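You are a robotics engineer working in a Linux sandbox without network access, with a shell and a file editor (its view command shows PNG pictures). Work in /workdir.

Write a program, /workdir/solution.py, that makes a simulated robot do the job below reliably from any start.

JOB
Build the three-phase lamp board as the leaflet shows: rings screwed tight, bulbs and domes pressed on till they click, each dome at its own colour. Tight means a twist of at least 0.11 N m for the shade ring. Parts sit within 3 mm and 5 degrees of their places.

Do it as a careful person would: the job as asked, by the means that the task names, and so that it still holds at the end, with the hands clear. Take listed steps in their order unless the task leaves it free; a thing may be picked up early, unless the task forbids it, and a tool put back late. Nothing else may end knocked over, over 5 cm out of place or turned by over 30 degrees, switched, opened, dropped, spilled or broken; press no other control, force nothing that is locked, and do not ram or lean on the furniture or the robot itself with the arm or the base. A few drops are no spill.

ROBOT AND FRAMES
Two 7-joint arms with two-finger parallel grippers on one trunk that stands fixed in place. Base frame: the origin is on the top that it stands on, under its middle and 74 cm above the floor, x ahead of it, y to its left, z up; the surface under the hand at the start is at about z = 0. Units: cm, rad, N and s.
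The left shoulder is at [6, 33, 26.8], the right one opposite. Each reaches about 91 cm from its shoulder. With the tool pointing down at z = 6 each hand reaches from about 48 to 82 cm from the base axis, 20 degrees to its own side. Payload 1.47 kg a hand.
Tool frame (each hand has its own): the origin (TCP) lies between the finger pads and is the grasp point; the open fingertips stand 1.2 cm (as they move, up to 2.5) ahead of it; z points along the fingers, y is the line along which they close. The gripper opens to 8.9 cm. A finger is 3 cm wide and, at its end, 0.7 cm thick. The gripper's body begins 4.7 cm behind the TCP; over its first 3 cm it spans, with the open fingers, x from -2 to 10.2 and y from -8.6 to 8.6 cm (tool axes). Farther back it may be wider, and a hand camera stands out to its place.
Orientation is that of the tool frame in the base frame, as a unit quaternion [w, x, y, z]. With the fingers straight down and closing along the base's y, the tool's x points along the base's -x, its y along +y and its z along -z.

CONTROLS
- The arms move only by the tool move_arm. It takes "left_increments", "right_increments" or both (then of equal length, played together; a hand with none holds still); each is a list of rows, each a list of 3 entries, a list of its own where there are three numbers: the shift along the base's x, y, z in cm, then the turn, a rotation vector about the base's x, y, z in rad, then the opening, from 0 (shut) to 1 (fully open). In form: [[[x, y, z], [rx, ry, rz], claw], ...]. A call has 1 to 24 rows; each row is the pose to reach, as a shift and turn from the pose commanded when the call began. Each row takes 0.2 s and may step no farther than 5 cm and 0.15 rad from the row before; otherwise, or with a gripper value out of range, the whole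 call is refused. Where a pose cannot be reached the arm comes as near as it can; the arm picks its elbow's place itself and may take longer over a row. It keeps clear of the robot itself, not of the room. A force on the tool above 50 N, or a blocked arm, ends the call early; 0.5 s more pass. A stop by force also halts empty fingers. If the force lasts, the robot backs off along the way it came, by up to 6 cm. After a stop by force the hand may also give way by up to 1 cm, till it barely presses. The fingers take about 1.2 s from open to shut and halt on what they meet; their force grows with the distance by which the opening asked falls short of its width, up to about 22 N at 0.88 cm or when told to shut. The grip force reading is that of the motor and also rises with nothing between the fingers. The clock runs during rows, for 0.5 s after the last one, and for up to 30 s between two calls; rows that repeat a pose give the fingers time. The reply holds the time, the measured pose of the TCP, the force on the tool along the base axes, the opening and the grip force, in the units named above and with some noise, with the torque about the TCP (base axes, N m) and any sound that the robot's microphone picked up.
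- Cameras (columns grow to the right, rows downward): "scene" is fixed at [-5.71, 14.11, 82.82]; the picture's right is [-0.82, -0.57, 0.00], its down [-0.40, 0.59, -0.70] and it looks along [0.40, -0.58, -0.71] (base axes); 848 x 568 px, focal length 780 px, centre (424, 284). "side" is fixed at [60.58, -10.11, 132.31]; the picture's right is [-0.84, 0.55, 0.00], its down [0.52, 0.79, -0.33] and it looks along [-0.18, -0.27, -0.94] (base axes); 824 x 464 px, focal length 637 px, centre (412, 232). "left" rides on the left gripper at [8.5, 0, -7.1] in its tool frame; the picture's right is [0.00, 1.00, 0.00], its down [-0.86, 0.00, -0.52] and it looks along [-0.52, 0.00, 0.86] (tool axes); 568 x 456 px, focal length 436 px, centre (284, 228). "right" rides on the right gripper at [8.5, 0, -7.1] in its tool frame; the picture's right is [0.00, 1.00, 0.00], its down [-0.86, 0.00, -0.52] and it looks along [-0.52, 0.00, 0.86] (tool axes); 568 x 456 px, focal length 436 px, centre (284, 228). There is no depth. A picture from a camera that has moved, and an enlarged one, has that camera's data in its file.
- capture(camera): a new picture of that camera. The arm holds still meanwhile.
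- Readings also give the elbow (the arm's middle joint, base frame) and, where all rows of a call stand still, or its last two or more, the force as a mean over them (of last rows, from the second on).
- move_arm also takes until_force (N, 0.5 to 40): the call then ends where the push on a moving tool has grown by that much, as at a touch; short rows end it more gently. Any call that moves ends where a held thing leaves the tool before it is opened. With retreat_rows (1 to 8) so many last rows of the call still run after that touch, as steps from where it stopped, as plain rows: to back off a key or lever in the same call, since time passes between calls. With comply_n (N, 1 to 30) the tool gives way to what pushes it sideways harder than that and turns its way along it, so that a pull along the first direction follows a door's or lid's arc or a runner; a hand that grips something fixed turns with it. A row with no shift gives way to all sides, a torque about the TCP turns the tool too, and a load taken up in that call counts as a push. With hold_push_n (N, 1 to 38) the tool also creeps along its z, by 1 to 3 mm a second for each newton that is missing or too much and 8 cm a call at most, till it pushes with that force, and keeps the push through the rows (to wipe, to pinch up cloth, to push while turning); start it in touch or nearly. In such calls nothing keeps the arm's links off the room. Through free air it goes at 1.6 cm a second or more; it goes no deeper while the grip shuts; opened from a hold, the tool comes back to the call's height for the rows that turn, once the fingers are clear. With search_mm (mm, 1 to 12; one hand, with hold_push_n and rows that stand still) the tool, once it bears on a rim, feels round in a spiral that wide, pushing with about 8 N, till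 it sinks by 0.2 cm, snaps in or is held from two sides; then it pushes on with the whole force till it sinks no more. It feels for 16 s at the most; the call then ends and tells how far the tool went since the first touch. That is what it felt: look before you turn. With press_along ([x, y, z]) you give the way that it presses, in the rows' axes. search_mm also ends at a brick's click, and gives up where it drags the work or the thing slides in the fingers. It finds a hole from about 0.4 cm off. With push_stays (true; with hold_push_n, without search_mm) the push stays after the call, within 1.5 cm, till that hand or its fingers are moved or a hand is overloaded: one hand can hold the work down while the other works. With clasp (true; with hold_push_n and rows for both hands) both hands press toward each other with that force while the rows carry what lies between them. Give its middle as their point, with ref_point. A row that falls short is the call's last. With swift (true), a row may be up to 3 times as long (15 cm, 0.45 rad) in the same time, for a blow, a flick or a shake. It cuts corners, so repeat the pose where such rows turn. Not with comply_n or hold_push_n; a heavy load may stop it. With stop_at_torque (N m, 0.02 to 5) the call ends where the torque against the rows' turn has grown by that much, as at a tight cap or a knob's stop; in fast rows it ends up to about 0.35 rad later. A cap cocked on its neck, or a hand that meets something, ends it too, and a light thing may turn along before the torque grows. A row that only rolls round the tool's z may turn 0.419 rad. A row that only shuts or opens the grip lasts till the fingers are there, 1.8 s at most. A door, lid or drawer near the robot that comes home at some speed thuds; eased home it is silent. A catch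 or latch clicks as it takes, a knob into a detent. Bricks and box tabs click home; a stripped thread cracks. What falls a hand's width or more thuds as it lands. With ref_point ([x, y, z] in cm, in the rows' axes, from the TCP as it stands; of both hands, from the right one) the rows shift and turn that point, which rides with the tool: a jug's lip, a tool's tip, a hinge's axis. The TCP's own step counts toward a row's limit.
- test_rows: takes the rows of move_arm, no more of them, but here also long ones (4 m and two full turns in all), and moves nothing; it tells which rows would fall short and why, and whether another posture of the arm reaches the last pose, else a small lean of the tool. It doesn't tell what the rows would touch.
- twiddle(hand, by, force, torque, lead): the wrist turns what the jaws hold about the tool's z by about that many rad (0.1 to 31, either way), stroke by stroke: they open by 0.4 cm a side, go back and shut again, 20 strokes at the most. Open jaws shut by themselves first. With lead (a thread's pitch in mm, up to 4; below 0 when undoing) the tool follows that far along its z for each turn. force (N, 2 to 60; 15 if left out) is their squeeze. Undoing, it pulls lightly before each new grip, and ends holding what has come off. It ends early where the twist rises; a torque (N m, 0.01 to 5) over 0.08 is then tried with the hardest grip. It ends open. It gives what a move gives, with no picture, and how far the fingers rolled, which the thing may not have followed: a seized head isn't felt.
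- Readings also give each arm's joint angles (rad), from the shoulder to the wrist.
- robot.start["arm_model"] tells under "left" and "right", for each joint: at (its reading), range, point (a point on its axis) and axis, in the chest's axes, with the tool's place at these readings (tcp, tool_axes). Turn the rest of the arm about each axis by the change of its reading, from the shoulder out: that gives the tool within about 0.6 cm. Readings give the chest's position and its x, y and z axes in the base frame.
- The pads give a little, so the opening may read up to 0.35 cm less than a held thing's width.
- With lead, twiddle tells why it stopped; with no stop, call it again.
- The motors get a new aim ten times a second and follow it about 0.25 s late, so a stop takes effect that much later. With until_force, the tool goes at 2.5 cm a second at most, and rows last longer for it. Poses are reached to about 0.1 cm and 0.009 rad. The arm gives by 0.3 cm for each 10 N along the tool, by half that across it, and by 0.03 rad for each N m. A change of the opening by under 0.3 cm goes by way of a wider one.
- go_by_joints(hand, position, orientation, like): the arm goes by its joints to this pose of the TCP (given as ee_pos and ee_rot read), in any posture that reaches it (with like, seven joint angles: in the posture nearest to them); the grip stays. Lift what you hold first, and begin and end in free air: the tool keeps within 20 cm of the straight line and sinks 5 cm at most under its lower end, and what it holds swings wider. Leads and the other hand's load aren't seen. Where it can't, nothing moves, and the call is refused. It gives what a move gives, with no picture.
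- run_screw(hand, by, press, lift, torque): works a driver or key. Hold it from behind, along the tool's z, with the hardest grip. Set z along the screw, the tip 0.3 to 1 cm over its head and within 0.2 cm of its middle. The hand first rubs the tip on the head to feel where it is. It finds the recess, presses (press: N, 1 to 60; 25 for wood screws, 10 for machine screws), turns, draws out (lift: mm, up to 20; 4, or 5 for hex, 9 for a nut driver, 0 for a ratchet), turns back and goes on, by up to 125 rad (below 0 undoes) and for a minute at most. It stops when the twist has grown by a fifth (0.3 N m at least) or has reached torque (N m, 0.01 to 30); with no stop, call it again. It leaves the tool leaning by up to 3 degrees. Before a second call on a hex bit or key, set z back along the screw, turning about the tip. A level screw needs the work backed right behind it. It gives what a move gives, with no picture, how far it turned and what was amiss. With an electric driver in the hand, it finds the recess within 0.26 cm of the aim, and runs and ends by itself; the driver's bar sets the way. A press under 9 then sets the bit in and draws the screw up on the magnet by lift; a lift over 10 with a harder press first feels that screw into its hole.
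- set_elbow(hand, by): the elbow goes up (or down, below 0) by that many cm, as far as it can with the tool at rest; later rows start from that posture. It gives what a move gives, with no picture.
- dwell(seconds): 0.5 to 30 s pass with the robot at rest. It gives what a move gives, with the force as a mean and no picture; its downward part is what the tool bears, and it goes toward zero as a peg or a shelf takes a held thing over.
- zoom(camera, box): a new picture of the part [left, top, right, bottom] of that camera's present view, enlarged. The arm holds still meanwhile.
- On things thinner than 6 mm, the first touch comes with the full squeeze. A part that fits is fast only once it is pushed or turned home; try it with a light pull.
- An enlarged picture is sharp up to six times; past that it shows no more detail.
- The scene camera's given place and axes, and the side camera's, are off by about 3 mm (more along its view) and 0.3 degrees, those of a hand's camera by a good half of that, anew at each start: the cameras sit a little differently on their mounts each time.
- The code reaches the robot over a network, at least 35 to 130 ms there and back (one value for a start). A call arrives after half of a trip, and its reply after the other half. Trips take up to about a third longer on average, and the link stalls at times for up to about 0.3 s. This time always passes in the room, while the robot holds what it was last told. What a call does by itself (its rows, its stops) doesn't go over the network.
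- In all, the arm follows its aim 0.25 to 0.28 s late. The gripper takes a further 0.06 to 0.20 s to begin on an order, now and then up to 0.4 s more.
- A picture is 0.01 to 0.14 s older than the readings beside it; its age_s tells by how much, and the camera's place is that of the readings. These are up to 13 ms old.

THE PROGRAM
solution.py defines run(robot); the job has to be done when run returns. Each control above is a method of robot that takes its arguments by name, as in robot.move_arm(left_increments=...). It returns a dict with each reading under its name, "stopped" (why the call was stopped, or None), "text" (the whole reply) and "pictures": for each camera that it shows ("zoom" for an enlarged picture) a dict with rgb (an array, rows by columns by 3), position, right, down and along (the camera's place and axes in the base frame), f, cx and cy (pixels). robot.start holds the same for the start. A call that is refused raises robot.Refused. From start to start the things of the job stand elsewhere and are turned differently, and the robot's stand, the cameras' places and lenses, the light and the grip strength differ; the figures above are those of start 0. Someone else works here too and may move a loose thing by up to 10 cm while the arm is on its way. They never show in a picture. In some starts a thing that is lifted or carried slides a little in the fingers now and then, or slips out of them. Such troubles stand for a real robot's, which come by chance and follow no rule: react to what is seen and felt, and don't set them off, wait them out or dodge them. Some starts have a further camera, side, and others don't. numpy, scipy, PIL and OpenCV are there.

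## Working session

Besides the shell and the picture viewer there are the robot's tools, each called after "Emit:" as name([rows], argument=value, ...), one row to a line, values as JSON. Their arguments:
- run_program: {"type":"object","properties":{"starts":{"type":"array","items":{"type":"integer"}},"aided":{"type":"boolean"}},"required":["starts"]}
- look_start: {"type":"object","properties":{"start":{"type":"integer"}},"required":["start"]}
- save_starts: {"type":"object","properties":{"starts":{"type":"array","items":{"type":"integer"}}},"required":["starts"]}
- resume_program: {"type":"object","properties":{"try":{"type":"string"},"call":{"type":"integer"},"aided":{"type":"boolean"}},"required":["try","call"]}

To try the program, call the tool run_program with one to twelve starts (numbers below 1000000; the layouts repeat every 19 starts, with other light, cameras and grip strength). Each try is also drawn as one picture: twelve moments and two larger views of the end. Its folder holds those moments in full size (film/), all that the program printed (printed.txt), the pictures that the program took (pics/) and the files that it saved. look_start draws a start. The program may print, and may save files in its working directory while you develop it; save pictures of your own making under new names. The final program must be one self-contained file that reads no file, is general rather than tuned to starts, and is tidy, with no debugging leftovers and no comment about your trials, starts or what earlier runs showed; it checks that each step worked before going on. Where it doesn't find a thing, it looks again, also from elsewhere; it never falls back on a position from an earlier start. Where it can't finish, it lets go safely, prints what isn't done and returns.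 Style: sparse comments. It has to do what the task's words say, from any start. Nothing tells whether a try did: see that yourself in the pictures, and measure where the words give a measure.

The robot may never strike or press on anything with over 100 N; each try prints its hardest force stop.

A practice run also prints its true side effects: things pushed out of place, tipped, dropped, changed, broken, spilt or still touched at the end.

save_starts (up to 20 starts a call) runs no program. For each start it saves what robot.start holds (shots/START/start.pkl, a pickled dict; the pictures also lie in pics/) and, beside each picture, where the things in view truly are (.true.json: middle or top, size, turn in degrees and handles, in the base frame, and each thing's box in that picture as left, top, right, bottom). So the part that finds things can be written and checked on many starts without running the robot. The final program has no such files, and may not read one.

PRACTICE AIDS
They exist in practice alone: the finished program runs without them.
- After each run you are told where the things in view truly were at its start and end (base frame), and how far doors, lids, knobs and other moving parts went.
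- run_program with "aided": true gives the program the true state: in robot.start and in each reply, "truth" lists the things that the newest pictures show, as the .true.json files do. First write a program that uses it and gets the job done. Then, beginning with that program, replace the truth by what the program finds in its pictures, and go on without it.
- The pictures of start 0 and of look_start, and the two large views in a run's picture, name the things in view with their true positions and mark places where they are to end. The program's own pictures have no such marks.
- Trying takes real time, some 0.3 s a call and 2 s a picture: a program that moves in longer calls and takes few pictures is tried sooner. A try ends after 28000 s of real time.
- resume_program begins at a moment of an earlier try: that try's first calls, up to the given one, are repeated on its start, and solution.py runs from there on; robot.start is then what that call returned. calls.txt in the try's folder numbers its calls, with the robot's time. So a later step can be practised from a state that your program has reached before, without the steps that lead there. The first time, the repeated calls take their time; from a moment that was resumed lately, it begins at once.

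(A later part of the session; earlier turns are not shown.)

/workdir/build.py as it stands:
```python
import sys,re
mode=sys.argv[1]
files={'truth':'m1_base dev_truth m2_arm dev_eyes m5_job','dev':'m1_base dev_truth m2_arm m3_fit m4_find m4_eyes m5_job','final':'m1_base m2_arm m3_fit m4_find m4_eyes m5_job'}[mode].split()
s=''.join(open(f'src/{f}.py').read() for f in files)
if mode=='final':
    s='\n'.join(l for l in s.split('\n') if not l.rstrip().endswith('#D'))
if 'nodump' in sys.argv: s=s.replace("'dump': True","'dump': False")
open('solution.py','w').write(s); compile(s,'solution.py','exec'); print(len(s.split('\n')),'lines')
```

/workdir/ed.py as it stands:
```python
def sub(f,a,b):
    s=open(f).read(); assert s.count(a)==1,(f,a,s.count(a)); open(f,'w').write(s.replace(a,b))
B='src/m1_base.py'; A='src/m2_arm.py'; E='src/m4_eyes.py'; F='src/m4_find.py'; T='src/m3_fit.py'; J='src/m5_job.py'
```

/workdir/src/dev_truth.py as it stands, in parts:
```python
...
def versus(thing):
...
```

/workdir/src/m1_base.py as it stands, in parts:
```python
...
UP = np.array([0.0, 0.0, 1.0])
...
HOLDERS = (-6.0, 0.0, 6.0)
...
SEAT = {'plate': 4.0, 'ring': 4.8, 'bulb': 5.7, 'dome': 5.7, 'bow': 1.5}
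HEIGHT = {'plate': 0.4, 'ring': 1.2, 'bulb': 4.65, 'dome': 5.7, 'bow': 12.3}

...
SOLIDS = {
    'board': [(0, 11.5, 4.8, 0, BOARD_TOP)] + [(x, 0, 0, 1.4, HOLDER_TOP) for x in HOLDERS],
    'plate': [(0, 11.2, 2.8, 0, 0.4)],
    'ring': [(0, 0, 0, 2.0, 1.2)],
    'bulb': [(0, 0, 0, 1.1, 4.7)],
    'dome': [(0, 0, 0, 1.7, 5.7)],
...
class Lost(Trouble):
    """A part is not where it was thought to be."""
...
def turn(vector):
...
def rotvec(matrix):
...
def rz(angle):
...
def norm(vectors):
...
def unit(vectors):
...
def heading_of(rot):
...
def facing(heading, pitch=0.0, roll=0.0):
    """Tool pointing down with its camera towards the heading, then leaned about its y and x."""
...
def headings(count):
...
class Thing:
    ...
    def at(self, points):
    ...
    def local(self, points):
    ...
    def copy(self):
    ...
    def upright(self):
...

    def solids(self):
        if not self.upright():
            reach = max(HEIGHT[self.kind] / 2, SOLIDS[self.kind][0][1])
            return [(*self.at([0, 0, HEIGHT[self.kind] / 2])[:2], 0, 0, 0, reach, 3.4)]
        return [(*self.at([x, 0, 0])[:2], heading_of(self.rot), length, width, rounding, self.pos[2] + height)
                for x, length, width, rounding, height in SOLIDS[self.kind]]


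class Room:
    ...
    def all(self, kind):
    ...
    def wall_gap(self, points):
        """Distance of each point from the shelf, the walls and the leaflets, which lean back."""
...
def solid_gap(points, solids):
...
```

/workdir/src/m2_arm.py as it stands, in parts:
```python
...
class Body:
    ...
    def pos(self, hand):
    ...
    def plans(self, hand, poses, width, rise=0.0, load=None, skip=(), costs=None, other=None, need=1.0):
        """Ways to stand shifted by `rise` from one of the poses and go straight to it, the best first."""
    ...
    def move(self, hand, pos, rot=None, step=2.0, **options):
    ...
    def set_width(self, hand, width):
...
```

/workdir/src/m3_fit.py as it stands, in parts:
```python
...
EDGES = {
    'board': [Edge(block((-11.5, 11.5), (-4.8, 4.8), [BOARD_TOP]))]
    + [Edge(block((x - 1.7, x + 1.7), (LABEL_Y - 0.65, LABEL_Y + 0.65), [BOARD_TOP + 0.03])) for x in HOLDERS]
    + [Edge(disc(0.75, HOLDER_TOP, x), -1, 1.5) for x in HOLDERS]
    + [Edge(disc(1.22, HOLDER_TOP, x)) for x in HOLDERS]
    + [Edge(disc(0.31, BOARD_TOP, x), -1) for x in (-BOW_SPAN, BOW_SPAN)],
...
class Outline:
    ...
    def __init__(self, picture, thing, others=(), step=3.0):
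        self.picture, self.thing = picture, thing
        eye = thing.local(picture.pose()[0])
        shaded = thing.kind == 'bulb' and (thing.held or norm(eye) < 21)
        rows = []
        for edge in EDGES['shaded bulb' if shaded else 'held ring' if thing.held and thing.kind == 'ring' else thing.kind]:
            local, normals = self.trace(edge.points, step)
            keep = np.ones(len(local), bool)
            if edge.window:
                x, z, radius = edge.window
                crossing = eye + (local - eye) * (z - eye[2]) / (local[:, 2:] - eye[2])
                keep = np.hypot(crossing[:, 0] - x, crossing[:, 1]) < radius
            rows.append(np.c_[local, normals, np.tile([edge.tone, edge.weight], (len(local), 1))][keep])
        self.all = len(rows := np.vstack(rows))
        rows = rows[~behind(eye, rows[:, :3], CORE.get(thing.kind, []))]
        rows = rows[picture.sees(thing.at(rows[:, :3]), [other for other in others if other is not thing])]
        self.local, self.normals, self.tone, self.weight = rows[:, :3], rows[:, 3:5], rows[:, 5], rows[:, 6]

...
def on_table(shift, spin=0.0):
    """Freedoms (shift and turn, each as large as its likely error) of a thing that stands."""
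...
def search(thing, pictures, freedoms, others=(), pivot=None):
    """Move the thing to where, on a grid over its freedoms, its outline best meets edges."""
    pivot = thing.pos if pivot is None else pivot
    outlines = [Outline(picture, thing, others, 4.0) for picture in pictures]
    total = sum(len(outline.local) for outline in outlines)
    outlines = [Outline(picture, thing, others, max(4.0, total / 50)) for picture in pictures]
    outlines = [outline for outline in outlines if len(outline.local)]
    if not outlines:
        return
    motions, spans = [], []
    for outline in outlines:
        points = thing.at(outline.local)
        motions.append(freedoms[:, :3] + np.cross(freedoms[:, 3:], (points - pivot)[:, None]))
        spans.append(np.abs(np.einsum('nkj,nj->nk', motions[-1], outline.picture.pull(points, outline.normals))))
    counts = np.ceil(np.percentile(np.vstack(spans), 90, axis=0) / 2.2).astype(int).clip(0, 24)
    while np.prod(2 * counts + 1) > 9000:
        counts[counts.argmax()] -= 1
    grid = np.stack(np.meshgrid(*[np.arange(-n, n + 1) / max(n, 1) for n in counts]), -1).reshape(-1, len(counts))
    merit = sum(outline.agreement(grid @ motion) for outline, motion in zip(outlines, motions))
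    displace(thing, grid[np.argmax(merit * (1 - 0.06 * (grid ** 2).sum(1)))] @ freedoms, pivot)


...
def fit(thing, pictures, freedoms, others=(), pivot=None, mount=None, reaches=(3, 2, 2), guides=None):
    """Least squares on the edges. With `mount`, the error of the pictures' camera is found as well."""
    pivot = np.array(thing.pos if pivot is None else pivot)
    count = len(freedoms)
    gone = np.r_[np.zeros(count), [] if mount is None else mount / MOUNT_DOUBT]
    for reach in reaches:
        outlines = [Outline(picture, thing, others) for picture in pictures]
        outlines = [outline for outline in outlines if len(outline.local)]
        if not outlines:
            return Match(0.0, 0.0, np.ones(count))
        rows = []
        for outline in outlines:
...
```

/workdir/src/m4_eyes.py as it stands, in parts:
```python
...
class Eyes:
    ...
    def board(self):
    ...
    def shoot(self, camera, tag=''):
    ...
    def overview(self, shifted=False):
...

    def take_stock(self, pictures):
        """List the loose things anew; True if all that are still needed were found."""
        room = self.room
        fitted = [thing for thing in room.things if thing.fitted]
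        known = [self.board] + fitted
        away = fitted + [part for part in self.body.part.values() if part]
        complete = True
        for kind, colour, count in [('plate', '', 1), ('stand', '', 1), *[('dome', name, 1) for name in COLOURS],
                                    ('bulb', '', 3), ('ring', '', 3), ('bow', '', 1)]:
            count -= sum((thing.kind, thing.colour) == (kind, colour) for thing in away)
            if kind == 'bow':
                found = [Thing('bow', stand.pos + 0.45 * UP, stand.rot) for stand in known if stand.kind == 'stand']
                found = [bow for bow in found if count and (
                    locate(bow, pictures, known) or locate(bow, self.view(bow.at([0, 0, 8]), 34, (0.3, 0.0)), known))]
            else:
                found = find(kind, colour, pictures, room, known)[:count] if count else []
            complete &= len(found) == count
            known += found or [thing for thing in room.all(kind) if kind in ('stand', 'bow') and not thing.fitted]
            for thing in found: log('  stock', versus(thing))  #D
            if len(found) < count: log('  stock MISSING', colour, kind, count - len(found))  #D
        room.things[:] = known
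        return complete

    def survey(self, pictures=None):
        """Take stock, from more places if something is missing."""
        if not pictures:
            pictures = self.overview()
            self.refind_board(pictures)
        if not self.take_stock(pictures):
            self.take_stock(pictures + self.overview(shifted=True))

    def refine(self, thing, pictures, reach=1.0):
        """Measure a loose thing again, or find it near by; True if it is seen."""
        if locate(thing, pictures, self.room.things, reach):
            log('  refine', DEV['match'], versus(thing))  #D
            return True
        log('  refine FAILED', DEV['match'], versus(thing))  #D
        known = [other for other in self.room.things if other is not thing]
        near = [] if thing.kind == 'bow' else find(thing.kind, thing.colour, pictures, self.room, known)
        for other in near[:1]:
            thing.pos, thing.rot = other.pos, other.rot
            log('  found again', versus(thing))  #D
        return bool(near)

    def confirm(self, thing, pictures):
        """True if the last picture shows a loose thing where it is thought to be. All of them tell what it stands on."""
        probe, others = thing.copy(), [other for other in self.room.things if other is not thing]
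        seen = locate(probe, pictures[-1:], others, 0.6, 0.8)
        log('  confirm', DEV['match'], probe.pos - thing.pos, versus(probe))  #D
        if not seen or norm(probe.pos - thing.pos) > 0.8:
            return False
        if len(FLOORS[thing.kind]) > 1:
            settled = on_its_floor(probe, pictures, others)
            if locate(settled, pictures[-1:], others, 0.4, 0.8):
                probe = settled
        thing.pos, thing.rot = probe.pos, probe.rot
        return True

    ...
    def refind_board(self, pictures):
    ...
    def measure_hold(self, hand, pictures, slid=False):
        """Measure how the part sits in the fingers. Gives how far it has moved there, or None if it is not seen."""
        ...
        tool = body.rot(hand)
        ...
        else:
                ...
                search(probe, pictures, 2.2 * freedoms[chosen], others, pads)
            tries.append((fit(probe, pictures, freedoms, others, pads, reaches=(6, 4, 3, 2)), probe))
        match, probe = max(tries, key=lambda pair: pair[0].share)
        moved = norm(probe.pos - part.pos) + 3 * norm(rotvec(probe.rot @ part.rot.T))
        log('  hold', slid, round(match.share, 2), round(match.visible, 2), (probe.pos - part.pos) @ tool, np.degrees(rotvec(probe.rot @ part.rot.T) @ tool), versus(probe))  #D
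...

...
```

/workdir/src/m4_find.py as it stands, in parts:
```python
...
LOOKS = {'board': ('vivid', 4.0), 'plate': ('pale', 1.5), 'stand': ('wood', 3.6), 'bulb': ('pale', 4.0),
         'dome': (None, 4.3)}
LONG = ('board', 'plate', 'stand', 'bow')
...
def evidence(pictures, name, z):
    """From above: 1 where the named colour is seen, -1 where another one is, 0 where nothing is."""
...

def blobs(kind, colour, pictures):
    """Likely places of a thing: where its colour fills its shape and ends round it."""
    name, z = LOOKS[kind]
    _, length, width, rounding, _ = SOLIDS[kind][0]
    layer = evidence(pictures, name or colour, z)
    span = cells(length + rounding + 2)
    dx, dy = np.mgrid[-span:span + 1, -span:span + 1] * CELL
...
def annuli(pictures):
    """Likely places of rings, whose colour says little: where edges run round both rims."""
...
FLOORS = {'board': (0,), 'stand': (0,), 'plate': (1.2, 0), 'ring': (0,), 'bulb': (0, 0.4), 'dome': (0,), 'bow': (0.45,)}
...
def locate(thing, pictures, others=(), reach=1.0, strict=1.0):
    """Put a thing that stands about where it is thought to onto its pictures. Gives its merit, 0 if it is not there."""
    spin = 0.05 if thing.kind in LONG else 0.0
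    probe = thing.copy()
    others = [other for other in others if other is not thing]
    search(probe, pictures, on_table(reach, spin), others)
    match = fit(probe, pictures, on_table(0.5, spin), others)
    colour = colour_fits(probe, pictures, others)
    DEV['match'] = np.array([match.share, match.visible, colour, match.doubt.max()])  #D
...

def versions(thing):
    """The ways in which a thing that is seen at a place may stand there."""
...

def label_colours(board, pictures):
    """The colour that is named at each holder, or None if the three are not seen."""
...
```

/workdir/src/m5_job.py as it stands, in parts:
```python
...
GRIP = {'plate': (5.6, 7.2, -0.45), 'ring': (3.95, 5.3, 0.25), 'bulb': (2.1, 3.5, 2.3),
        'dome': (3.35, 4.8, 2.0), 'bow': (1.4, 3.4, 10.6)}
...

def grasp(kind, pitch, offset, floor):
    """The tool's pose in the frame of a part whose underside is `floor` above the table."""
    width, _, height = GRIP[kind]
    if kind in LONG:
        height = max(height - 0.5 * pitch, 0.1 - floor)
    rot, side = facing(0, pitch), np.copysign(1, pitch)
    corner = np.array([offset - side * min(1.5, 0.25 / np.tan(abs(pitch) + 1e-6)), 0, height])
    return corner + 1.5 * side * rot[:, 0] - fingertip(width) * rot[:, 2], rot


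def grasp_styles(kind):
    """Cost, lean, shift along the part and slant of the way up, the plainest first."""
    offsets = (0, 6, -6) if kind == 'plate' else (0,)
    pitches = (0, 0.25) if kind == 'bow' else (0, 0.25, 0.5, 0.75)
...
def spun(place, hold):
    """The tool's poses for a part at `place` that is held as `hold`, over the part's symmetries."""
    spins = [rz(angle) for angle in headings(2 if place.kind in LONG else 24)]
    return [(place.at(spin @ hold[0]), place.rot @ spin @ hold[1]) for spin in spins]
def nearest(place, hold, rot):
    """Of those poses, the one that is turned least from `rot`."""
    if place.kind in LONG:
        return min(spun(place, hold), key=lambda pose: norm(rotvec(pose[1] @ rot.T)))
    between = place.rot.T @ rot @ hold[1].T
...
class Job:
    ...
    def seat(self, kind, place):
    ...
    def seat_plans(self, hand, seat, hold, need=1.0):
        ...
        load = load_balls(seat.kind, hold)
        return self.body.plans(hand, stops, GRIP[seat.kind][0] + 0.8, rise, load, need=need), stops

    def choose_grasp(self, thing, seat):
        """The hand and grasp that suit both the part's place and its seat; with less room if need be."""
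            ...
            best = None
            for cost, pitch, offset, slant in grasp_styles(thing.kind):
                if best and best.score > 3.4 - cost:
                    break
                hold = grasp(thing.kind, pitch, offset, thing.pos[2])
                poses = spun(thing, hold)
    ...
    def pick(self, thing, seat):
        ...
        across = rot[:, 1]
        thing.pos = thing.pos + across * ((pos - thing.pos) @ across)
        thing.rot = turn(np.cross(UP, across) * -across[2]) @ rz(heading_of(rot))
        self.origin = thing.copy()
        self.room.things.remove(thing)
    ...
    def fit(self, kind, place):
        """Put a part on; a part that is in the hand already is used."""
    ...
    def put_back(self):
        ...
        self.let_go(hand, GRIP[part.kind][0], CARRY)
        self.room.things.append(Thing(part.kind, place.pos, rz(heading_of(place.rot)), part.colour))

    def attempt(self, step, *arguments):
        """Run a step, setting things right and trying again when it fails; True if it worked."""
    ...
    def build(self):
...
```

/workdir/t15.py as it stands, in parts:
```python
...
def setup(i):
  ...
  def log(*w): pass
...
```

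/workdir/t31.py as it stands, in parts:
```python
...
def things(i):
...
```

View /workdir/v/a.png

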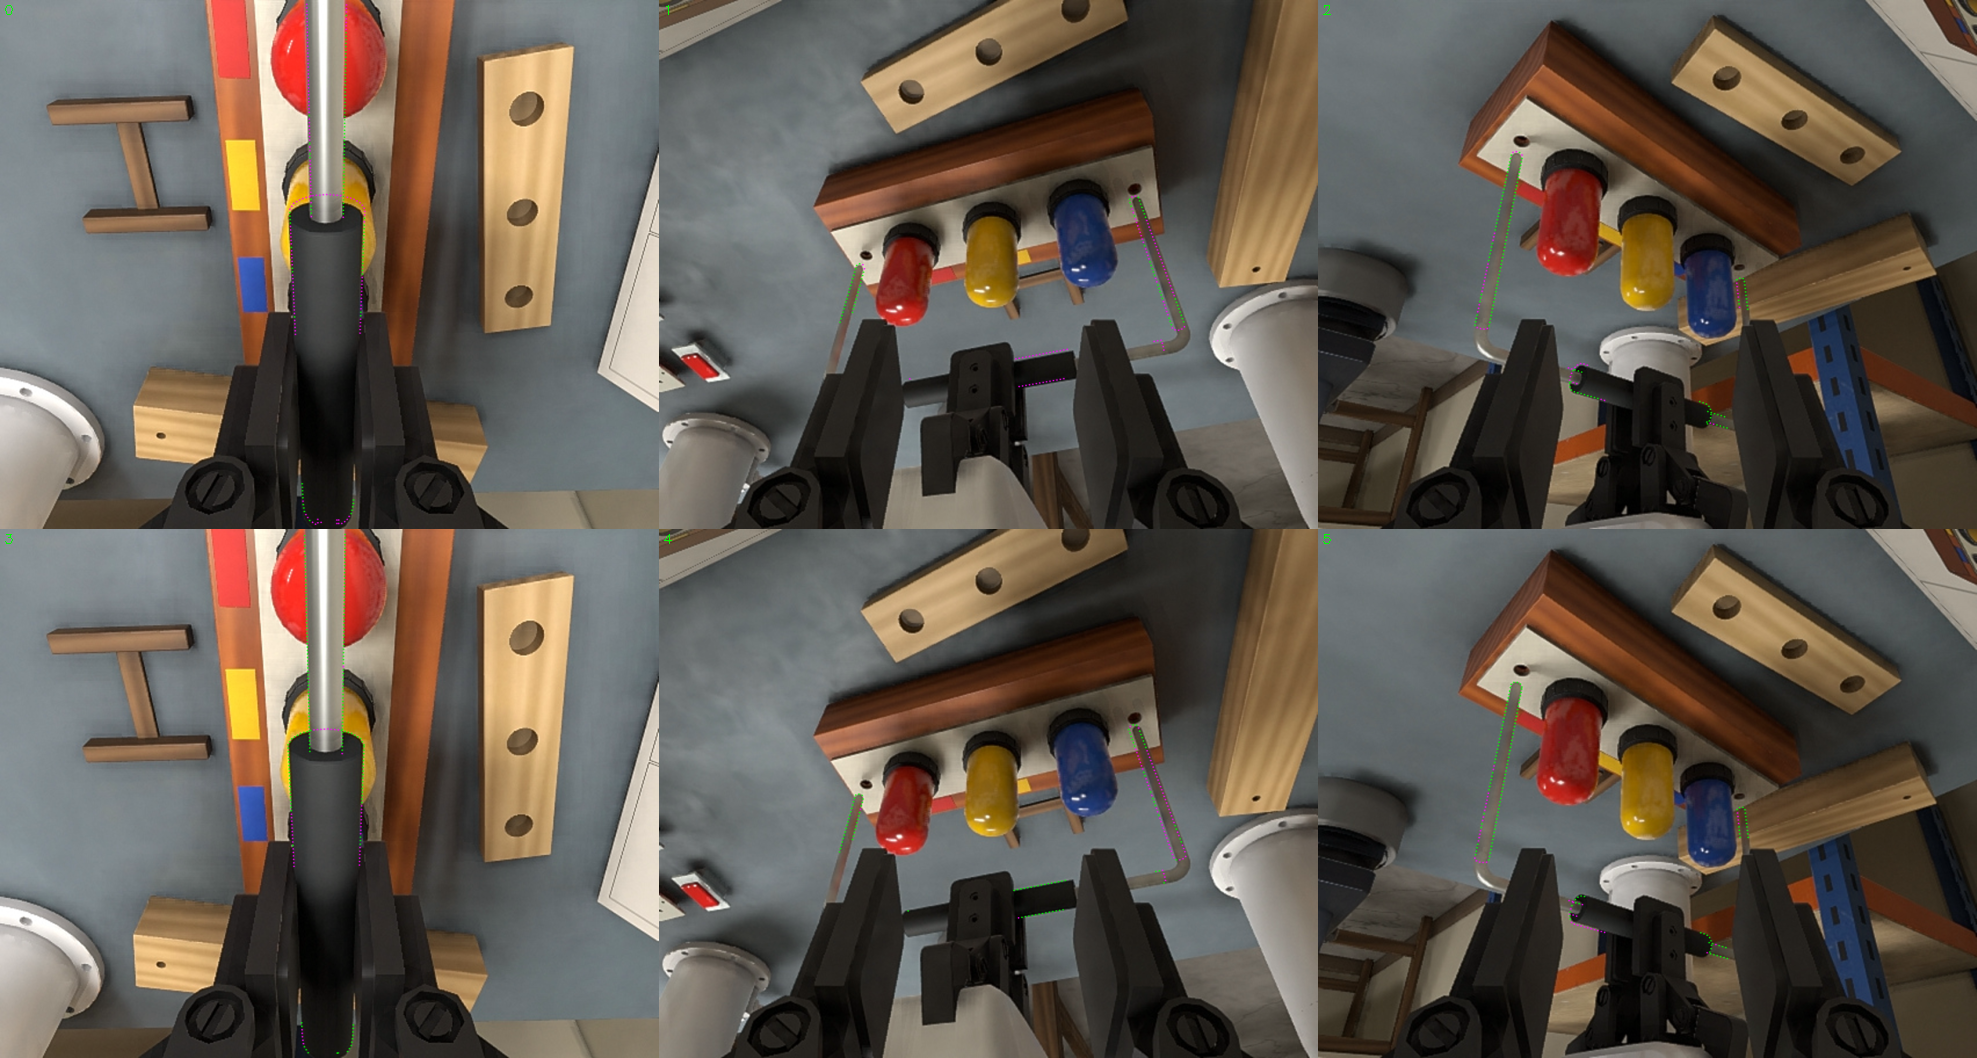

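```bash
cd /workdir && cp -r src src_bak_035 && python3 - <<'EOF'
from ed import *
# margin for far-off fits
sub(E,'''            tries.append((fit(probe, pictures, freedoms, others, pads, reaches=(6, 4, 3, 2)), probe))
        match, probe = max(tries, key=lambda pair: pair[0].share)
''','''            match = fit(probe, pictures, freedoms, others, pads, reaches=(6, 4, 3, 2))
            tries.append((match.share - 0.06 * bool(order), match, probe))
        _, match, probe = max(tries, key=lambda entry: entry[0])
''')
# lying parts: perception
sub(B,'''    def solids(self):
        if not self.upright():
            reach = max(HEIGHT[self.kind] / 2, SOLIDS[self.kind][0][1])
            return [(*self.at([0, 0, HEIGHT[self.kind] / 2])[:2], 0, 0, 0, reach, 3.4)]
''','''    def middle(self):
        return self.pos if self.upright() else self.at([0, 0, HEIGHT[self.kind] / 2])

    def solids(self):
        if not self.upright():
            radius, axis = SOLIDS[self.kind][0][3], self.rot[:, 2]
            length = HEIGHT[self.kind] / 2 - 0.7 * radius
            return [(*self.middle()[:2], np.arctan2(axis[1], axis[0]), length, 0, radius, 2 * radius)]
''')
sub(T,'''        shaded = thing.kind == 'bulb' and (thing.held or norm(eye) < 21)
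        rows = []
        for edge in EDGES['shaded bulb' if shaded else 'held ring' if thing.held and thing.kind == 'ring' else thing.kind]:
''','''        model = thing.kind
        if model == 'bulb' and (thing.held or norm(eye) < 21 or not thing.upright()):
            model = 'shaded bulb'
        if model == 'ring' and thing.held:
            model = 'held ring'
        rows = []
        for edge in EDGES[model]:
''')
sub(F,'''def blobs(kind, colour, pictures):
    """Likely places of a thing: where its colour fills its shape and ends round it."""
    name, z = LOOKS[kind]
    _, length, width, rounding, _ = SOLIDS[kind][0]
    layer = evidence(pictures, name or colour, z)
''','''def blobs(kind, colour, pictures, fallen=False):
    """Likely places of a thing: where its colour fills its shape and ends round it."""
    name, z = LOOKS[kind]
    _, length, width, rounding, _ = SOLIDS[kind][0]
    layer = evidence(pictures, name or colour, rounding if fallen else z)
''')
sub(F,'''    spin = 0.05 if thing.kind in LONG else 0.0
    probe = thing.copy()
    others = [other for other in others if other is not thing]
    search(probe, pictures, on_table(reach, spin), others)
    match = fit(probe, pictures, on_table(0.5, spin), others)
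''','''    spin = 0.05 if thing.kind in LONG else 0.0 if thing.upright() else 0.3
    probe = thing.copy()
    others = [other for other in others if other is not thing]
    search(probe, pictures, on_table(reach, spin), others)
    match = fit(probe, pictures, on_table(0.5, spin), others)
''')
sub(T,'''    pivot = thing.pos if pivot is None else pivot
''','''    pivot = thing.middle() if pivot is None else pivot
''')
sub(T,'''    pivot = np.array(thing.pos if pivot is None else pivot)
''','''    pivot = np.array(thing.middle() if pivot is None else pivot)
''')
s=open(F).read()
a=s.index('def versions('); b=s.index('def label_colours')
s=s[:a]+'''def standing(guess):
    """The ways in which a thing that is seen at a place may stand there."""
    spins = (0, np.pi) if guess.kind == 'board' else (0,)
    return [Thing(guess.kind, guess.pos + z * UP, guess.rot @ rz(spin), guess.colour)
            for z in FLOORS[guess.kind] for spin in spins]


def lying(guess):
    """The ways in which a bulb or dome may lie there, with its x upwards."""
    rots = [rz(heading) @ turn([0, -np.pi / 2, 0]) for heading in headings(12)]
    return [Thing(guess.kind, guess.pos + rot @ [RADIUS[guess.kind], 0, -3.0], rot, guess.colour) for rot in rots]


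def find(kind, colour, pictures, room, known, fallen=False):
    """Things of a kind that the pictures show apart from the known ones, the surest first."""
    def free(thing, others):
        middle = thing.middle()[None] * [1, 1, 0] + 0.5 * UP
        taken = [solid for other in others if other.kind != 'bow' for solid in other.solids()]
        return (room.wall_gap(middle)[0] > 0.3 and middle[0, 1] > room.right_edge
                and solid_gap(middle, room.MAST_FOOT[:1] + taken)[0] > SOLIDS[kind][0][3] / 2)

    def gather(guesses, versions):
        for guess in guesses:
            if free(guess, known + [thing for merit, thing in rated if merit > 1.15]):
                rated.extend((locate(thing, pictures, known, reach, strict), thing) for thing in versions(guess))

    reach, strict = (1.6, 0.7) if kind == 'board' else (1.0, 1.0)
    rated, found = [], []
    gather(annuli(pictures) if kind == 'ring' else blobs(kind, colour, pictures), standing)
    if fallen and kind in RADIUS:
        gather(blobs(kind, colour, pictures, fallen), lying)
    for merit, thing in sorted(rated, key=lambda pair: -pair[0]):
        if merit and free(thing, known + found):
            found.append(thing)
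            if fallen and kind in RADIUS: log('   rated', round(merit, 2), versus(thing))  #D
    return found


'''+s[b:]
open(F,'w').write(s)
sub(B,'''HEIGHT = {''','''RADIUS = {'bulb': 1.05, 'dome': 1.7}
HEIGHT = {''')
sub(E,'''    def take_stock(self, pictures):
''','''    def take_stock(self, pictures, fallen):
''')
sub(E,'''find(kind, colour, pictures, room, known)[:count] if count else []''','''find(kind, colour, pictures, room, known, fallen)[:count] if count else []''')
sub(E,'''        if not pictures:
            pictures = self.overview()
            self.refind_board(pictures)
        if not self.take_stock(pictures):
            self.take_stock(pictures + self.overview(shifted=True))
''','''        again = not pictures
        if again:
            pictures = self.overview()
            self.refind_board(pictures)
        if not self.take_stock(pictures, fallen=again):
            self.take_stock(pictures + self.overview(shifted=True), fallen=True)
''')
sub(E,'''find(thing.kind, thing.colour, pictures, self.room, known)
''','''find(thing.kind, thing.colour, pictures, self.room, known, not thing.upright())
''')
sub(E,'''        if len(FLOORS[thing.kind]) > 1:''','''        if len(FLOORS[thing.kind]) > 1 and thing.upright():''')
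# grasping
sub(J,'''def grasp(kind, pitch, offset, floor):
    """The tool's pose in the frame of a part whose underside is `floor` above the table."""
    width, _, height = GRIP[kind]
    if kind in LONG:
        height = max(height - 0.5 * pitch, 0.1 - floor)
    rot, side = facing(0, pitch), np.copysign(1, pitch)
    corner = np.array([offset - side * min(1.5, 0.25 / np.tan(abs(pitch) + 1e-6)), 0, height])
''','''def grasp(thing, pitch, offset):
    """The tool's pose in the frame of a part, set by the fingertips' corner that is nearest to its underside."""
    width, _, height = GRIP[thing.kind]
    if thing.kind in LONG:
        height = max(height - 0.5 * pitch, 0.1 - thing.pos[2])
    rot, side = facing(0, pitch), np.copysign(1, pitch)
    if thing.upright():
        corner = np.array([offset - side * min(1.5, 0.25 / np.tan(abs(pitch) + 1e-6)), 0, height])
    else:
        corner = np.array([side * (width / 2 - 0.3 - 3 * np.cos(pitch)), 0, 1.5])
''')
sub(J,'''def grasp_styles(kind):
    """Cost, lean, shift along the part and slant of the way up, the plainest first."""
''','''def grasp_styles(thing):
    """Cost, lean, shift along the part and slant of the way up, the plainest first."""
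    kind = thing.kind
    if not thing.upright():
        return [(0, -0.55, 0, 0.5), (0.1, 1.0, 0, 0), (0.2, 1.2, 0, 0), (0.4, -0.75, 0, 0.3), (0.6, 1.4, 0, 0)]
''')
sub(J,'''headings(2 if place.kind in LONG else 24)]''','''headings(24 if place.upright() and place.kind not in LONG else 2)]''')
sub(J,'''    if place.kind in LONG:
        return min(spun''','''    if place.kind in LONG or not place.upright():
        return min(spun''')
sub(J,'''in grasp_styles(thing.kind):''','''in grasp_styles(thing):''')
sub(J,'''grasp(thing.kind, pitch, offset, thing.pos[2])''','''grasp(thing, pitch, offset)''')
sub(J,'''        thing.pos = thing.pos + across * ((pos - thing.pos) @ across)
        thing.rot = turn(np.cross(UP, across) * -across[2]) @ rz(heading_of(rot))
''','''        axis = unit(thing.rot[:, 2] - across * (across @ thing.rot[:, 2]))
        thing.pos = thing.pos + across * ((pos - thing.pos) @ across)
        thing.rot = np.column_stack([np.cross(axis, across), -across, axis])
''')
sub(J,'''        self.room.things.append(Thing(part.kind, place.pos, rz(heading_of(place.rot)), part.colour))
''','''        self.room.things.append(Thing(part.kind, place.pos, place.rot, part.colour))
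''')
# no needless half turn of a long part
sub(J,'''        return self.body.plans(hand, stops, GRIP[seat.kind][0] + 0.8, rise, load, need=need), stops
''','''        swung = seat.kind in LONG and self.body.part[hand] is not None
        costs = [swung * norm(rotvec(rot @ self.body.rot(hand).T)) for _, rot in stops]
        return self.body.plans(hand, stops, GRIP[seat.kind][0] + 0.8, rise, load, costs=costs, need=need), stops
''')
EOF
cat > src/dev_drop.py <<'EOF'


_pick = Job.pick
_dropped = set()


def _dropping_pick(self, thing, seat):
    _pick(self, thing, seat)
    key = (thing.kind, tuple(self.board.local(seat.pos).round()))
    if key not in _dropped:
        _dropped.add(key)
        body, hand = self.body, self.hand
        body.move(hand, body.pos(hand), turn(0.12 * unit(np.r_[body.random.normal(size=2), 0])) @ body.rot(hand))
        body.set_width(hand, 6)
        body.set_width(hand, 0)
        raise Lost('test drop')


def _build(self):
    steps = [(self.fit, kind, place) for kind in ('bulb', 'dome') for place in HOLDERS]
    if self.attempt(self.eyes.explore):
        for step in steps:
            print(step[1:], self.attempt(*step))
    self.attempt(self.leave)


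Job.pick, Job.build = _dropping_pick, _build
EOF
python3 - <<'EOF'
s=open('/workdir/build.py').read()
s=s.replace("if mode=='final':\n    s='\\n'.join(l for l in s.split('\\n') if not l.rstrip().endswith('#D'))\n","""if mode=='final':
    s='\\n'.join(l for l in s.split('\\n') if not l.rstrip().endswith('#D'))
    s=re.sub(r"shoot\\((\\w+), '[^']*'( \\+ [\\w.]+)?\\)",r"shoot(\\1)",s).replace("def shoot(self, camera, tag='')","def shoot(self, camera)")
if 'drop' in sys.argv: s+=open('src/dev_drop.py').read()
""")
open('/workdir/build.py','w').write(s)
EOF
sed -i 's/^def versions/def versions/' src/m4_find.py; grep -n "versions(" t3[478].py t41.py | head -3; python3 build.py dev drop; python3 t37.py runs/035_start11[0-1] 2>&1 | cut -c1-170; cat t15.py
```

```text
t34.py:9:        for v in versions(g):
t38.py:15:        for v in versions(g):
t41.py:17:        t=versions(guess)[0]; locate(t,pics,known,strict=0.1); mt=DEV['match']
2057 lines
035_start110 plate [-0.1   0.07  0.  ] [0.94 1.   1.   0.04] stand [0.02 0.03 0.  ] [0.98 0.82 1.   0.06]
035_start111 plate [0.03 0.03 0.  ] [0.97 1.   1.   0.03] stand [-0.05  0.02  0.  ] [0.9  0.91 0.87 0.06]
from t13 import *
import json
def setup(i):
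    r=Rb(); r.start=pickle.load(open(f'shots/{i}/start.pkl','rb')); j=Job(r); T={}

    j.eyes.bare=map_room(j.room,j.eyes.first_pictures); j.room.unknown=[]
    for f in glob.glob(f'shots/{i}/pics/*.true.json'):
        d=json.load(open(f)); d=d if isinstance(d,list) else d['things']
        for t in d: T[(t['name'],tuple(t['centre']))]=t
    th=[as_thing(t) for t in T.values() if t['name'] in KIND]; th.sort(key=lambda t:t.kind!='board'); th[0].pos[2]=0
    j.room.things[:]=th; j.body.choose_rest(); j.eyes.calibrated={'right'}
    return j
if __name__=='__main__':
  import builtins
  out=[]
  def log(*w): pass
  import tf; tf.log=log
  for i in map(int,sys.argv[1:]):
    j=setup(i); t0=time.time(); out=[]
    steps=[('plate',0.)]+[(k,p) for k in ('ring','bulb','dome') for p in HOLDERS]+[('bow',0.)]
    for k,p in steps:
        seat=j.seat(k,p); c=[t for t in j.room.all(k) if not t.fitted]
        if not c: out.append(k+':none'); continue
        t=min(c,key=lambda t:norm(t.pos-seat.pos))
        try:
            g=j.choose_grasp(t,seat); pitch=np.arcsin(abs(g.hold[1][2,0]))
            out.append(f"{k}:{g.plans[0].hand[0]}{g.score:.1f}"+(f"/p{pitch:.2f}" if pitch>0.01 else '')+('/NARROW%.1f'%g.opening if g.opening<GRIP[k][1] else '')+('/SL' if abs(g.ways[0][:2]).max()>0.01 else ''))
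        except Trouble as e: out.append(f'{k}:FAIL{t.pos}')
        t.pos,t.rot,t.fitted=seat.pos,seat.rot,True
        if k=='ring':
            try: h,q,s=j.plan_strokes(t); out.append(f'({h[0]}{s:.1f})')
            except Trouble: out.append('(FAIL)')
    print(i,round(time.time()-t0),' '.join(out),flush=True)
```

```bash
cd /workdir && cat > t43.py <<'EOF'
from t15 import *
import tf; tf.log=lambda *w: None
for i in map(int,sys.argv[1:]):
    j=setup(i); t0=time.time()
    for k in ('bulb','dome'):
      for n,t in enumerate(j.room.all(k)[:2]):
        if t.pos[2]>0.2: continue
        out=[]; keep=(t.pos,t.rot); seat=j.seat(k,HOLDERS[n])
        for l in lying(t)[::2]:
            t.pos,t.rot=l.pos,l.rot
            try: g=j.choose_grasp(t,seat); out.append(f'{g.style[0][0]}{g.style[1]}/{g.score:.1f}'+('N' if g.style[4]<1 else ''))
            except Trouble: out.append('FAIL')
        t.pos,t.rot=keep
        print(i,k,keep[0],*out,round(time.time()-t0),flush=True)
EOF
timeout 500 python3 t43.py 0 5 11 16
```

```text
0 bulb [ 47.8 -39.8   0. ] r1.2/1.7 r1.2/2.1 r1.2/2.1 FAIL r1.2/2.1 r1.4/1.0 1
0 bulb [ 49.5 -48.5   0. ] r1.4/0.7 r1.2/2.2 r1.4/0.7 FAIL r1.4/0.7 r1.2/2.2 3
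0 dome [ 42.1  -26.4    0.05] l1.4/1.8 r1.2/3.0 r1.2/2.3 r1.4/2.3 r1.4/2.3 l-0.55/1.7 5
0 dome [ 48.   -20.8    0.05] r1.4/2.2 r1.4/2.2 r1.2/1.3 r1.2/3.1 r1.2/3.1 r1.0/3.2 6
5 bulb [46.2 -4.8  0. ] r1.2/2.2 r1.2/2.2 r1.0/2.3 FAIL r1.0/2.5 r1.0/3.2 3
5 dome [43.2  12.7   0.05] r1.4/2.3 r1.0/3.3 r1.0/3.3 r1.4/2.6 r1.2/3.1 r1.0/3.3 5
5 dome [53.1  17.3   0.05] r1.0/2.7 r1.0/3.1 FAIL l1.2/2.9 FAIL l1.0/2.9 7
11 bulb [29.4 -4.8  0. ] FAIL FAIL FAIL FAIL r1.0/3.2 r1.4/1.1 2
11 dome [26.5   6.1   0.05] r1.0/3.3 l1.2/2.9 r1.4/2.5 r1.0/3.3 r1.0/3.3 r1.2/3.0 3
11 dome [48.2  11.2   0.05] r-0.55/2.2N FAIL FAIL FAIL FAIL r1.0/3.3 5
16 bulb [40.7 -3.1  0. ] r1.4/1.0 r1.2/1.4 r1.2/2.1 FAIL r1.2/2.1 r1.2/1.6 2
16 dome [31.1  14.9   0.05] r1.2/3.0 r1.0/3.1 r1.4/1.3 r1.4/2.4 r1.4/0.6N r1.2/3.0 4
16 dome [38.5  13.9   0.05] r1.0/2.1 l1.4/0.3N r1.0/3.3 r1.4/0.5N l1.0/3.0 r1.4/0.7 6
```

Emit:
run_program(starts=[0,2,5,9], aided=true)

```text
start 0: the program ran to its end; ended at 1002 s after 563 calls; force stops 0; side effects: pl bulb on the floor; picture: runs/036_start0/film.png
truly, at the start (base frame, cm): lamp board middle [37.3, -51.3, 3.5], turned -86.0 degrees; front plate middle [19.2, -50.3, 1.4], turned -57.0 degrees; guard bow middle [29.4, -69.1, 6.6], turned 9.0 degrees; shade ring middle [19.1, -33.3, 0.6], turned -42.0 degrees; push-in bulb middle [47.8, -39.8, 2.3], turned -165.0 degrees; red lamp dome middle [42.1, -26.4, 2.9], turned 138.0 degrees; shade ring middle [31.6, -34.4, 0.6], turned -69.0 degrees; push-in bulb middle [49.5, -48.5, 2.3], turned -37.0 degrees; yellow lamp dome middle [48.0, -20.8, 2.9], turned 88.0 degrees; shade ring middle [48.7, -34.0, 0.6], turned 85.0 degrees; push-in bulb middle [46.5, -55.0, 2.7], turned -90.0 degrees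; blue lamp dome middle [30.8, -26.3, 2.9], turned -155.0 degrees; fan regulator middle [45.0, -5.7, 2.0], turned -90.0 degrees; clip-in socket middle [35.5, -5.7, 0.8], turned -93.0 degrees; fuse holder middle [35.5, -13.0, 0.9], turned -87.0 degrees; clip-in socket middle [26.0, -5.7, 0.8], turned -89.0 degrees
truly, at the end (base frame, cm): lamp board middle [37.2, -51.1, 3.5], turned -86.0 degrees; front plate middle [19.2, -50.3, 1.4], turned -57.0 degrees; guard bow middle [29.4, -69.1, 6.6], turned 9.0 degrees; shade ring middle [19.1, -33.3, 0.6], turned -42.0 degrees; push-in bulb middle [42.5, -37.9, 1.1], turned -131.0 degrees; red lamp dome middle [36.8, -45.1, 8.6], turned 49.0 degrees; shade ring middle [31.6, -34.4, 0.6], turned -69.0 degrees; push-in bulb middle [37.2, -51.1, 8.0], turned -50.0 degrees; yellow lamp dome middle [37.2, -51.1, 8.6], turned -12.0 degrees; shade ring middle [48.7, -34.0, 0.6], turned 85.0 degrees; push-in bulb middle [42.3, -107.8, -72.9], turned 174.0 degrees; blue lamp dome middle [37.6, -57.1, 8.6], turned -21.0 degrees
Trouble: test drop
Trouble: the bulb cannot be reached
Trouble: the bulb cannot be reached
Trouble: the bulb cannot be reached
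Trouble: the bulb cannot be reached
Trouble: the bulb cannot be reached
Trouble: the bulb cannot be reached
Trouble: the bulb cannot be reached
('bulb', -6.0) False
Trouble: test drop
('bulb', 0.0) True
Trouble: test drop
Trouble: the bulb cannot be reached
Trouble: the bulb cannot be reached
Trouble: the bulb cannot be reached
Trouble: the bulb cannot be reached
Trouble: the bulb cannot be reached
Trouble: the bulb cannot be reached
Trouble: the bulb cannot be reached
('bulb', 6.0) False
Trouble: test drop
('dome', -6.0) True
Trouble: test drop
('dome', 0.0) True
Trouble: test drop
('dome', 6.0) True

start 2: the program ran to its end; ended at 1028 s after 642 calls; force stops 0; side effects: none; picture: runs/036_start2/film.png
truly, at the start (base frame, cm): lamp board middle [35.6, -19.0, 3.5], turned -92.0 degrees; front plate middle [19.2, -20.0, 1.4], turned -94.0 degrees; guard bow middle [38.7, -38.4, 6.6], turned -15.0 degrees; shade ring middle [10.7, -4.8, 0.6], turned -112.0 degrees; push-in bulb middle [45.3, -11.8, 2.3], turned -51.0 degrees; red lamp dome middle [29.0, -2.1, 2.9], turned -112.0 degrees; shade ring middle [26.6, -10.5, 0.6], turned -91.0 degrees; push-in bulb middle [45.2, -20.7, 2.7], turned -85.0 degrees; yellow lamp dome middle [43.5, 6.8, 2.9], turned -89.0 degrees; shade ring middle [38.5, -3.1, 0.6], turned -118.0 degrees; push-in bulb middle [50.5, -26.6, 2.3], turned 155.0 degrees; blue lamp dome middle [34.5, 6.1, 2.9], turned -28.0 degrees; lamp board leaflet middle [63.4, -19.5, 13.3], turned -90.0 degrees; bulb block middle [45.2, -20.7, 0.7], turned -85.0 degrees; fuse holder middle [35.5, 17.0, 0.9], turned -87.0 degrees; guard stand middle [38.7, -38.4, 1.8], turned -15.0 degrees
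truly, at the end (base frame, cm): lamp board middle [35.7, -19.0, 3.5], turned -92.0 degrees; front plate middle [19.2, -20.2, 1.4], turned -92.0 degrees; guard bow middle [38.7, -38.4, 6.6], turned -15.0 degrees; shade ring middle [10.7, -4.8, 0.6], turned -112.0 degrees; push-in bulb middle [52.5, -10.7, 1.1], turned -20.0 degrees; red lamp dome middle [35.9, -13.0, 8.6], turned 11.0 degrees; shade ring middle [26.6, -10.5, 0.6], turned -91.0 degrees; push-in bulb middle [35.9, -13.0, 8.0], turned -72.0 degrees; yellow lamp dome middle [35.7, -19.0, 8.6], turned -86.0 degrees; shade ring middle [38.5, -3.1, 0.6], turned -118.0 degrees; push-in bulb middle [41.2, -32.7, 1.1], turned 81.0 degrees; blue lamp dome middle [11.6, 6.9, 1.7], turned -91.0 degrees; 6 A stock carton lid middle [10.0, -66.3, 47.2], turned to -0.0 degrees (shut 0.0, open 170.0); stock carton middle [10.0, -67.0, 44.0], turned -180.0 degrees
truly, parts that move: 6 A stock carton lid turns from 0 (shut) to 170 (open) degrees: -0 at the start, -0 to -0 on the way, -0 at the end
Trouble: test drop
('bulb', -6.0) True
Trouble: test drop
Trouble: the bulb cannot be reached
Trouble: the bulb cannot be reached
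Trouble: the bulb cannot be reached
Trouble: the bulb cannot be reached
Trouble: the bulb cannot be reached
Trouble: the bulb cannot be reached
Trouble: the bulb cannot be reached
('bulb', 0.0) False
Trouble: the bulb cannot be reached
Trouble: the bulb cannot be reached
Trouble: the bulb cannot be reached
Trouble: the bulb cannot be reached
Trouble: the bulb cannot be reached
Trouble: the bulb cannot be reached
Trouble: the bulb cannot be reached
Trouble: the bulb cannot be reached
('bulb', 6.0) False
Trouble: test drop
('dome', -6.0) True
Trouble: test drop
('dome', 0.0) True
Trouble: test drop
Trouble: the dome cannot be reached
Trouble: the dome cannot be reached
Trouble: the dome cannot be reached
Trouble: the dome cannot be reached
Trouble: the dome cannot be reached
Trouble: the dome cannot be reached
Trouble: the dome cannot be reached
('dome', 6.0) False

start 5: the program ran to its end; ended at 1009 s after 666 calls; force stops 0; side effects: none; picture: runs/036_start5/film.png
truly, at the start (base frame, cm): lamp board middle [34.4, -16.3, 3.5], turned -93.0 degrees; front plate middle [21.1, -12.5, 1.4], turned -87.0 degrees; guard bow middle [33.6, -36.7, 6.6], turned 1.0 degrees; shade ring middle [22.8, 5.6, 0.6], turned -119.0 degrees; push-in bulb middle [46.2, -4.8, 2.3], turned 34.0 degrees; red lamp dome middle [43.2, 12.7, 2.9], turned 86.0 degrees; shade ring middle [33.7, 1.1, 0.6], turned -11.0 degrees; push-in bulb middle [45.1, -19.0, 2.7], turned -97.0 degrees; yellow lamp dome middle [53.1, 17.3, 2.9], turned -92.0 degrees; shade ring middle [47.0, 2.2, 0.6], turned 135.0 degrees; push-in bulb middle [44.4, -24.5, 2.7], turned -97.0 degrees; blue lamp dome middle [31.6, 11.9, 2.9], turned -77.0 degrees; bulb block middle [45.1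, -19.0, 0.7], turned -97.0 degrees; lamp board leaflet middle [63.4, -14.5, 13.3], turned -90.0 degrees; fuse holder middle [35.5, 22.0, 0.9], turned -87.0 degrees; guard stand middle [33.6, -36.6, 1.8], turned 1.0 degrees
truly, at the end (base frame, cm): lamp board middle [34.5, -17.0, 3.5], turned -93.0 degrees; front plate middle [21.1, -12.5, 1.4], turned -87.0 degrees; guard bow middle [33.6, -36.7, 6.6], turned 1.0 degrees; shade ring middle [22.8, 5.6, 0.6], turned -119.0 degrees; push-in bulb middle [34.8, -11.0, 8.0], turned 180.0 degrees; red lamp dome middle [34.8, -11.0, 8.6], turned -90.0 degrees; shade ring middle [33.7, 0.9, 0.6], turned -13.0 degrees; push-in bulb middle [34.5, -17.0, 8.0], turned -99.0 degrees; yellow lamp dome middle [34.5, -17.0, 8.6], turned -147.0 degrees; shade ring middle [47.0, 2.2, 0.6], turned 135.0 degrees; push-in bulb middle [34.2, -23.0, 8.0], turned -169.0 degrees; blue lamp dome middle [34.2, -23.0, 8.6], turned -119.0 degrees; bulb block middle [45.1, -19.0, 0.7], turned -97.0 degrees; guard stand middle [33.6, -36.6, 1.8], turned 1.0 degrees; plate rest middle [21.1, -12.5, 0.6], turned -87.0 degrees; lamp board leaflet middle [63.4, -14.5, 13.3], turned -90.0 degrees
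Trouble: test drop
('bulb', -6.0) True
Trouble: test drop
('bulb', 0.0) True
Trouble: test drop
('bulb', 6.0) True
Trouble: test drop
('dome', -6.0) True
Trouble: test drop
('dome', 0.0) True
Trouble: test drop
('dome', 6.0) True
Trouble: the right arm cannot get out of the way
Trouble: the right arm cannot get out of the way
Trouble: the right arm cannot get out of the way
Trouble: the right arm cannot get out of the way
Trouble: the right arm cannot get out of the way
Trouble: the right arm cannot get out of the way
Trouble: the right arm cannot get out of the way
Trouble: the right arm cannot get out of the way

start 9: the program ran to its end; ended at 299 s after 207 calls; force stops 0; side effects: pl bulb is still touched; picture: runs/036_start9/film.png
truly, at the start (base frame, cm): lamp board middle [34.6, -23.3, 3.5], turned -88.0 degrees; front plate middle [20.7, -28.7, 1.4], turned -75.0 degrees; guard bow middle [38.7, -45.0, 6.6], turned 0.0 degrees; shade ring middle [24.0, -7.9, 0.6], turned -96.0 degrees; push-in bulb middle [43.2, -18.4, 2.3], turned -98.0 degrees; red lamp dome middle [35.1, -1.3, 2.9], turned 83.0 degrees; shade ring middle [34.6, -7.1, 0.6], turned -95.0 degrees; push-in bulb middle [44.4, -23.2, 2.3], turned -153.0 degrees; yellow lamp dome middle [34.2, 6.0, 2.9], turned 126.0 degrees; shade ring middle [48.7, -6.3, 0.6], turned -59.0 degrees; push-in bulb middle [41.0, -39.3, 2.3], turned -113.0 degrees; blue lamp dome middle [17.8, -9.1, 2.9], turned 63.0 degrees; fuse holder middle [35.5, 12.0, 0.9], turned -87.0 degrees; neon indicator middle [26.0, 12.0, 1.1], turned -94.0 degrees; fan regulator middle [45.0, 19.3, 2.0], turned -90.0 degrees; clip-in socket middle [35.5, 19.3, 0.8], turned -93.0 degrees
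truly, at the end (base frame, cm): lamp board middle [34.6, -23.4, 3.5], turned -87.0 degrees; front plate middle [20.7, -28.7, 1.4], turned -75.0 degrees; guard bow middle [38.7, -45.0, 6.6], turned 0.0 degrees; shade ring middle [24.0, -7.9, 0.6], turned -96.0 degrees; push-in bulb middle [35.0, -23.7, 15.7], turned 6.0 degrees; red lamp dome middle [35.1, -1.3, 2.9], turned 83.0 degrees; shade ring middle [34.6, -7.1, 0.6], turned -95.0 degrees; push-in bulb middle [34.3, -17.4, 8.0], turned -136.0 degrees; yellow lamp dome middle [34.2, 6.0, 2.9], turned 126.0 degrees; shade ring middle [48.7, -6.3, 0.6], turned -59.0 degrees; push-in bulb middle [41.2, -39.4, 1.1], turned -79.0 degrees; blue lamp dome middle [17.8, -9.1, 2.9], turned 63.0 degrees; bulb block middle [47.3, -22.7, 0.7], turned -94.0 degrees; plate rest middle [20.7, -28.7, 0.6], turned -75.0 degrees; guard stand middle [38.7, -45.0, 1.8], turned 0.0 degrees; lamp board leaflet middle [63.5, -21.7, 13.3], turned -90.0 degrees
Trouble: test drop
('bulb', -6.0) True
Trouble: test drop
Trouble: the bulb cannot be reached
Trouble: the bulb cannot be reached
Trouble: no free way there
Trouble: no free way there
Trouble: no free way there
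Trouble: no free way there
Trouble: no free way there
('bulb', 0.0) False
Trouble: no free way there
Trouble: no free way there
Trouble: no free way there
Trouble: no free way there
Trouble: no free way there
Trouble: no free way there
Trouble: no free way there
Trouble: no free way there
('bulb', 6.0) False
Trouble: no free way there
Trouble: no free way there
Trouble: no free way there
Trouble: no free way there
Trouble: no free way there
Trouble: no free way there
Trouble: no free way there
Trouble: no free way there
('dome', -6.0) False
Trouble: no free way there
Trouble: no free way there
Trouble: no free way there
Trouble: no free way there
Trouble: no free way there
Trouble: no free way there
Trouble: no free way there
Trouble: no free way there
('dome', 0.0) False
Trouble: no free way there
Trouble: no free way there
Trouble: no free way there
Trouble: no free way there
Trouble: no free way there
Trouble: no free way there
Trouble: no free way there
Trouble: no free way there
('dome', 6.0) False
Trouble: no free way there
Trouble: no free way there
Trouble: no free way there
Trouble: no free way there
Trouble: no free way there
Trouble: no free way there
Trouble: no free way there
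Trouble: no free way there
```

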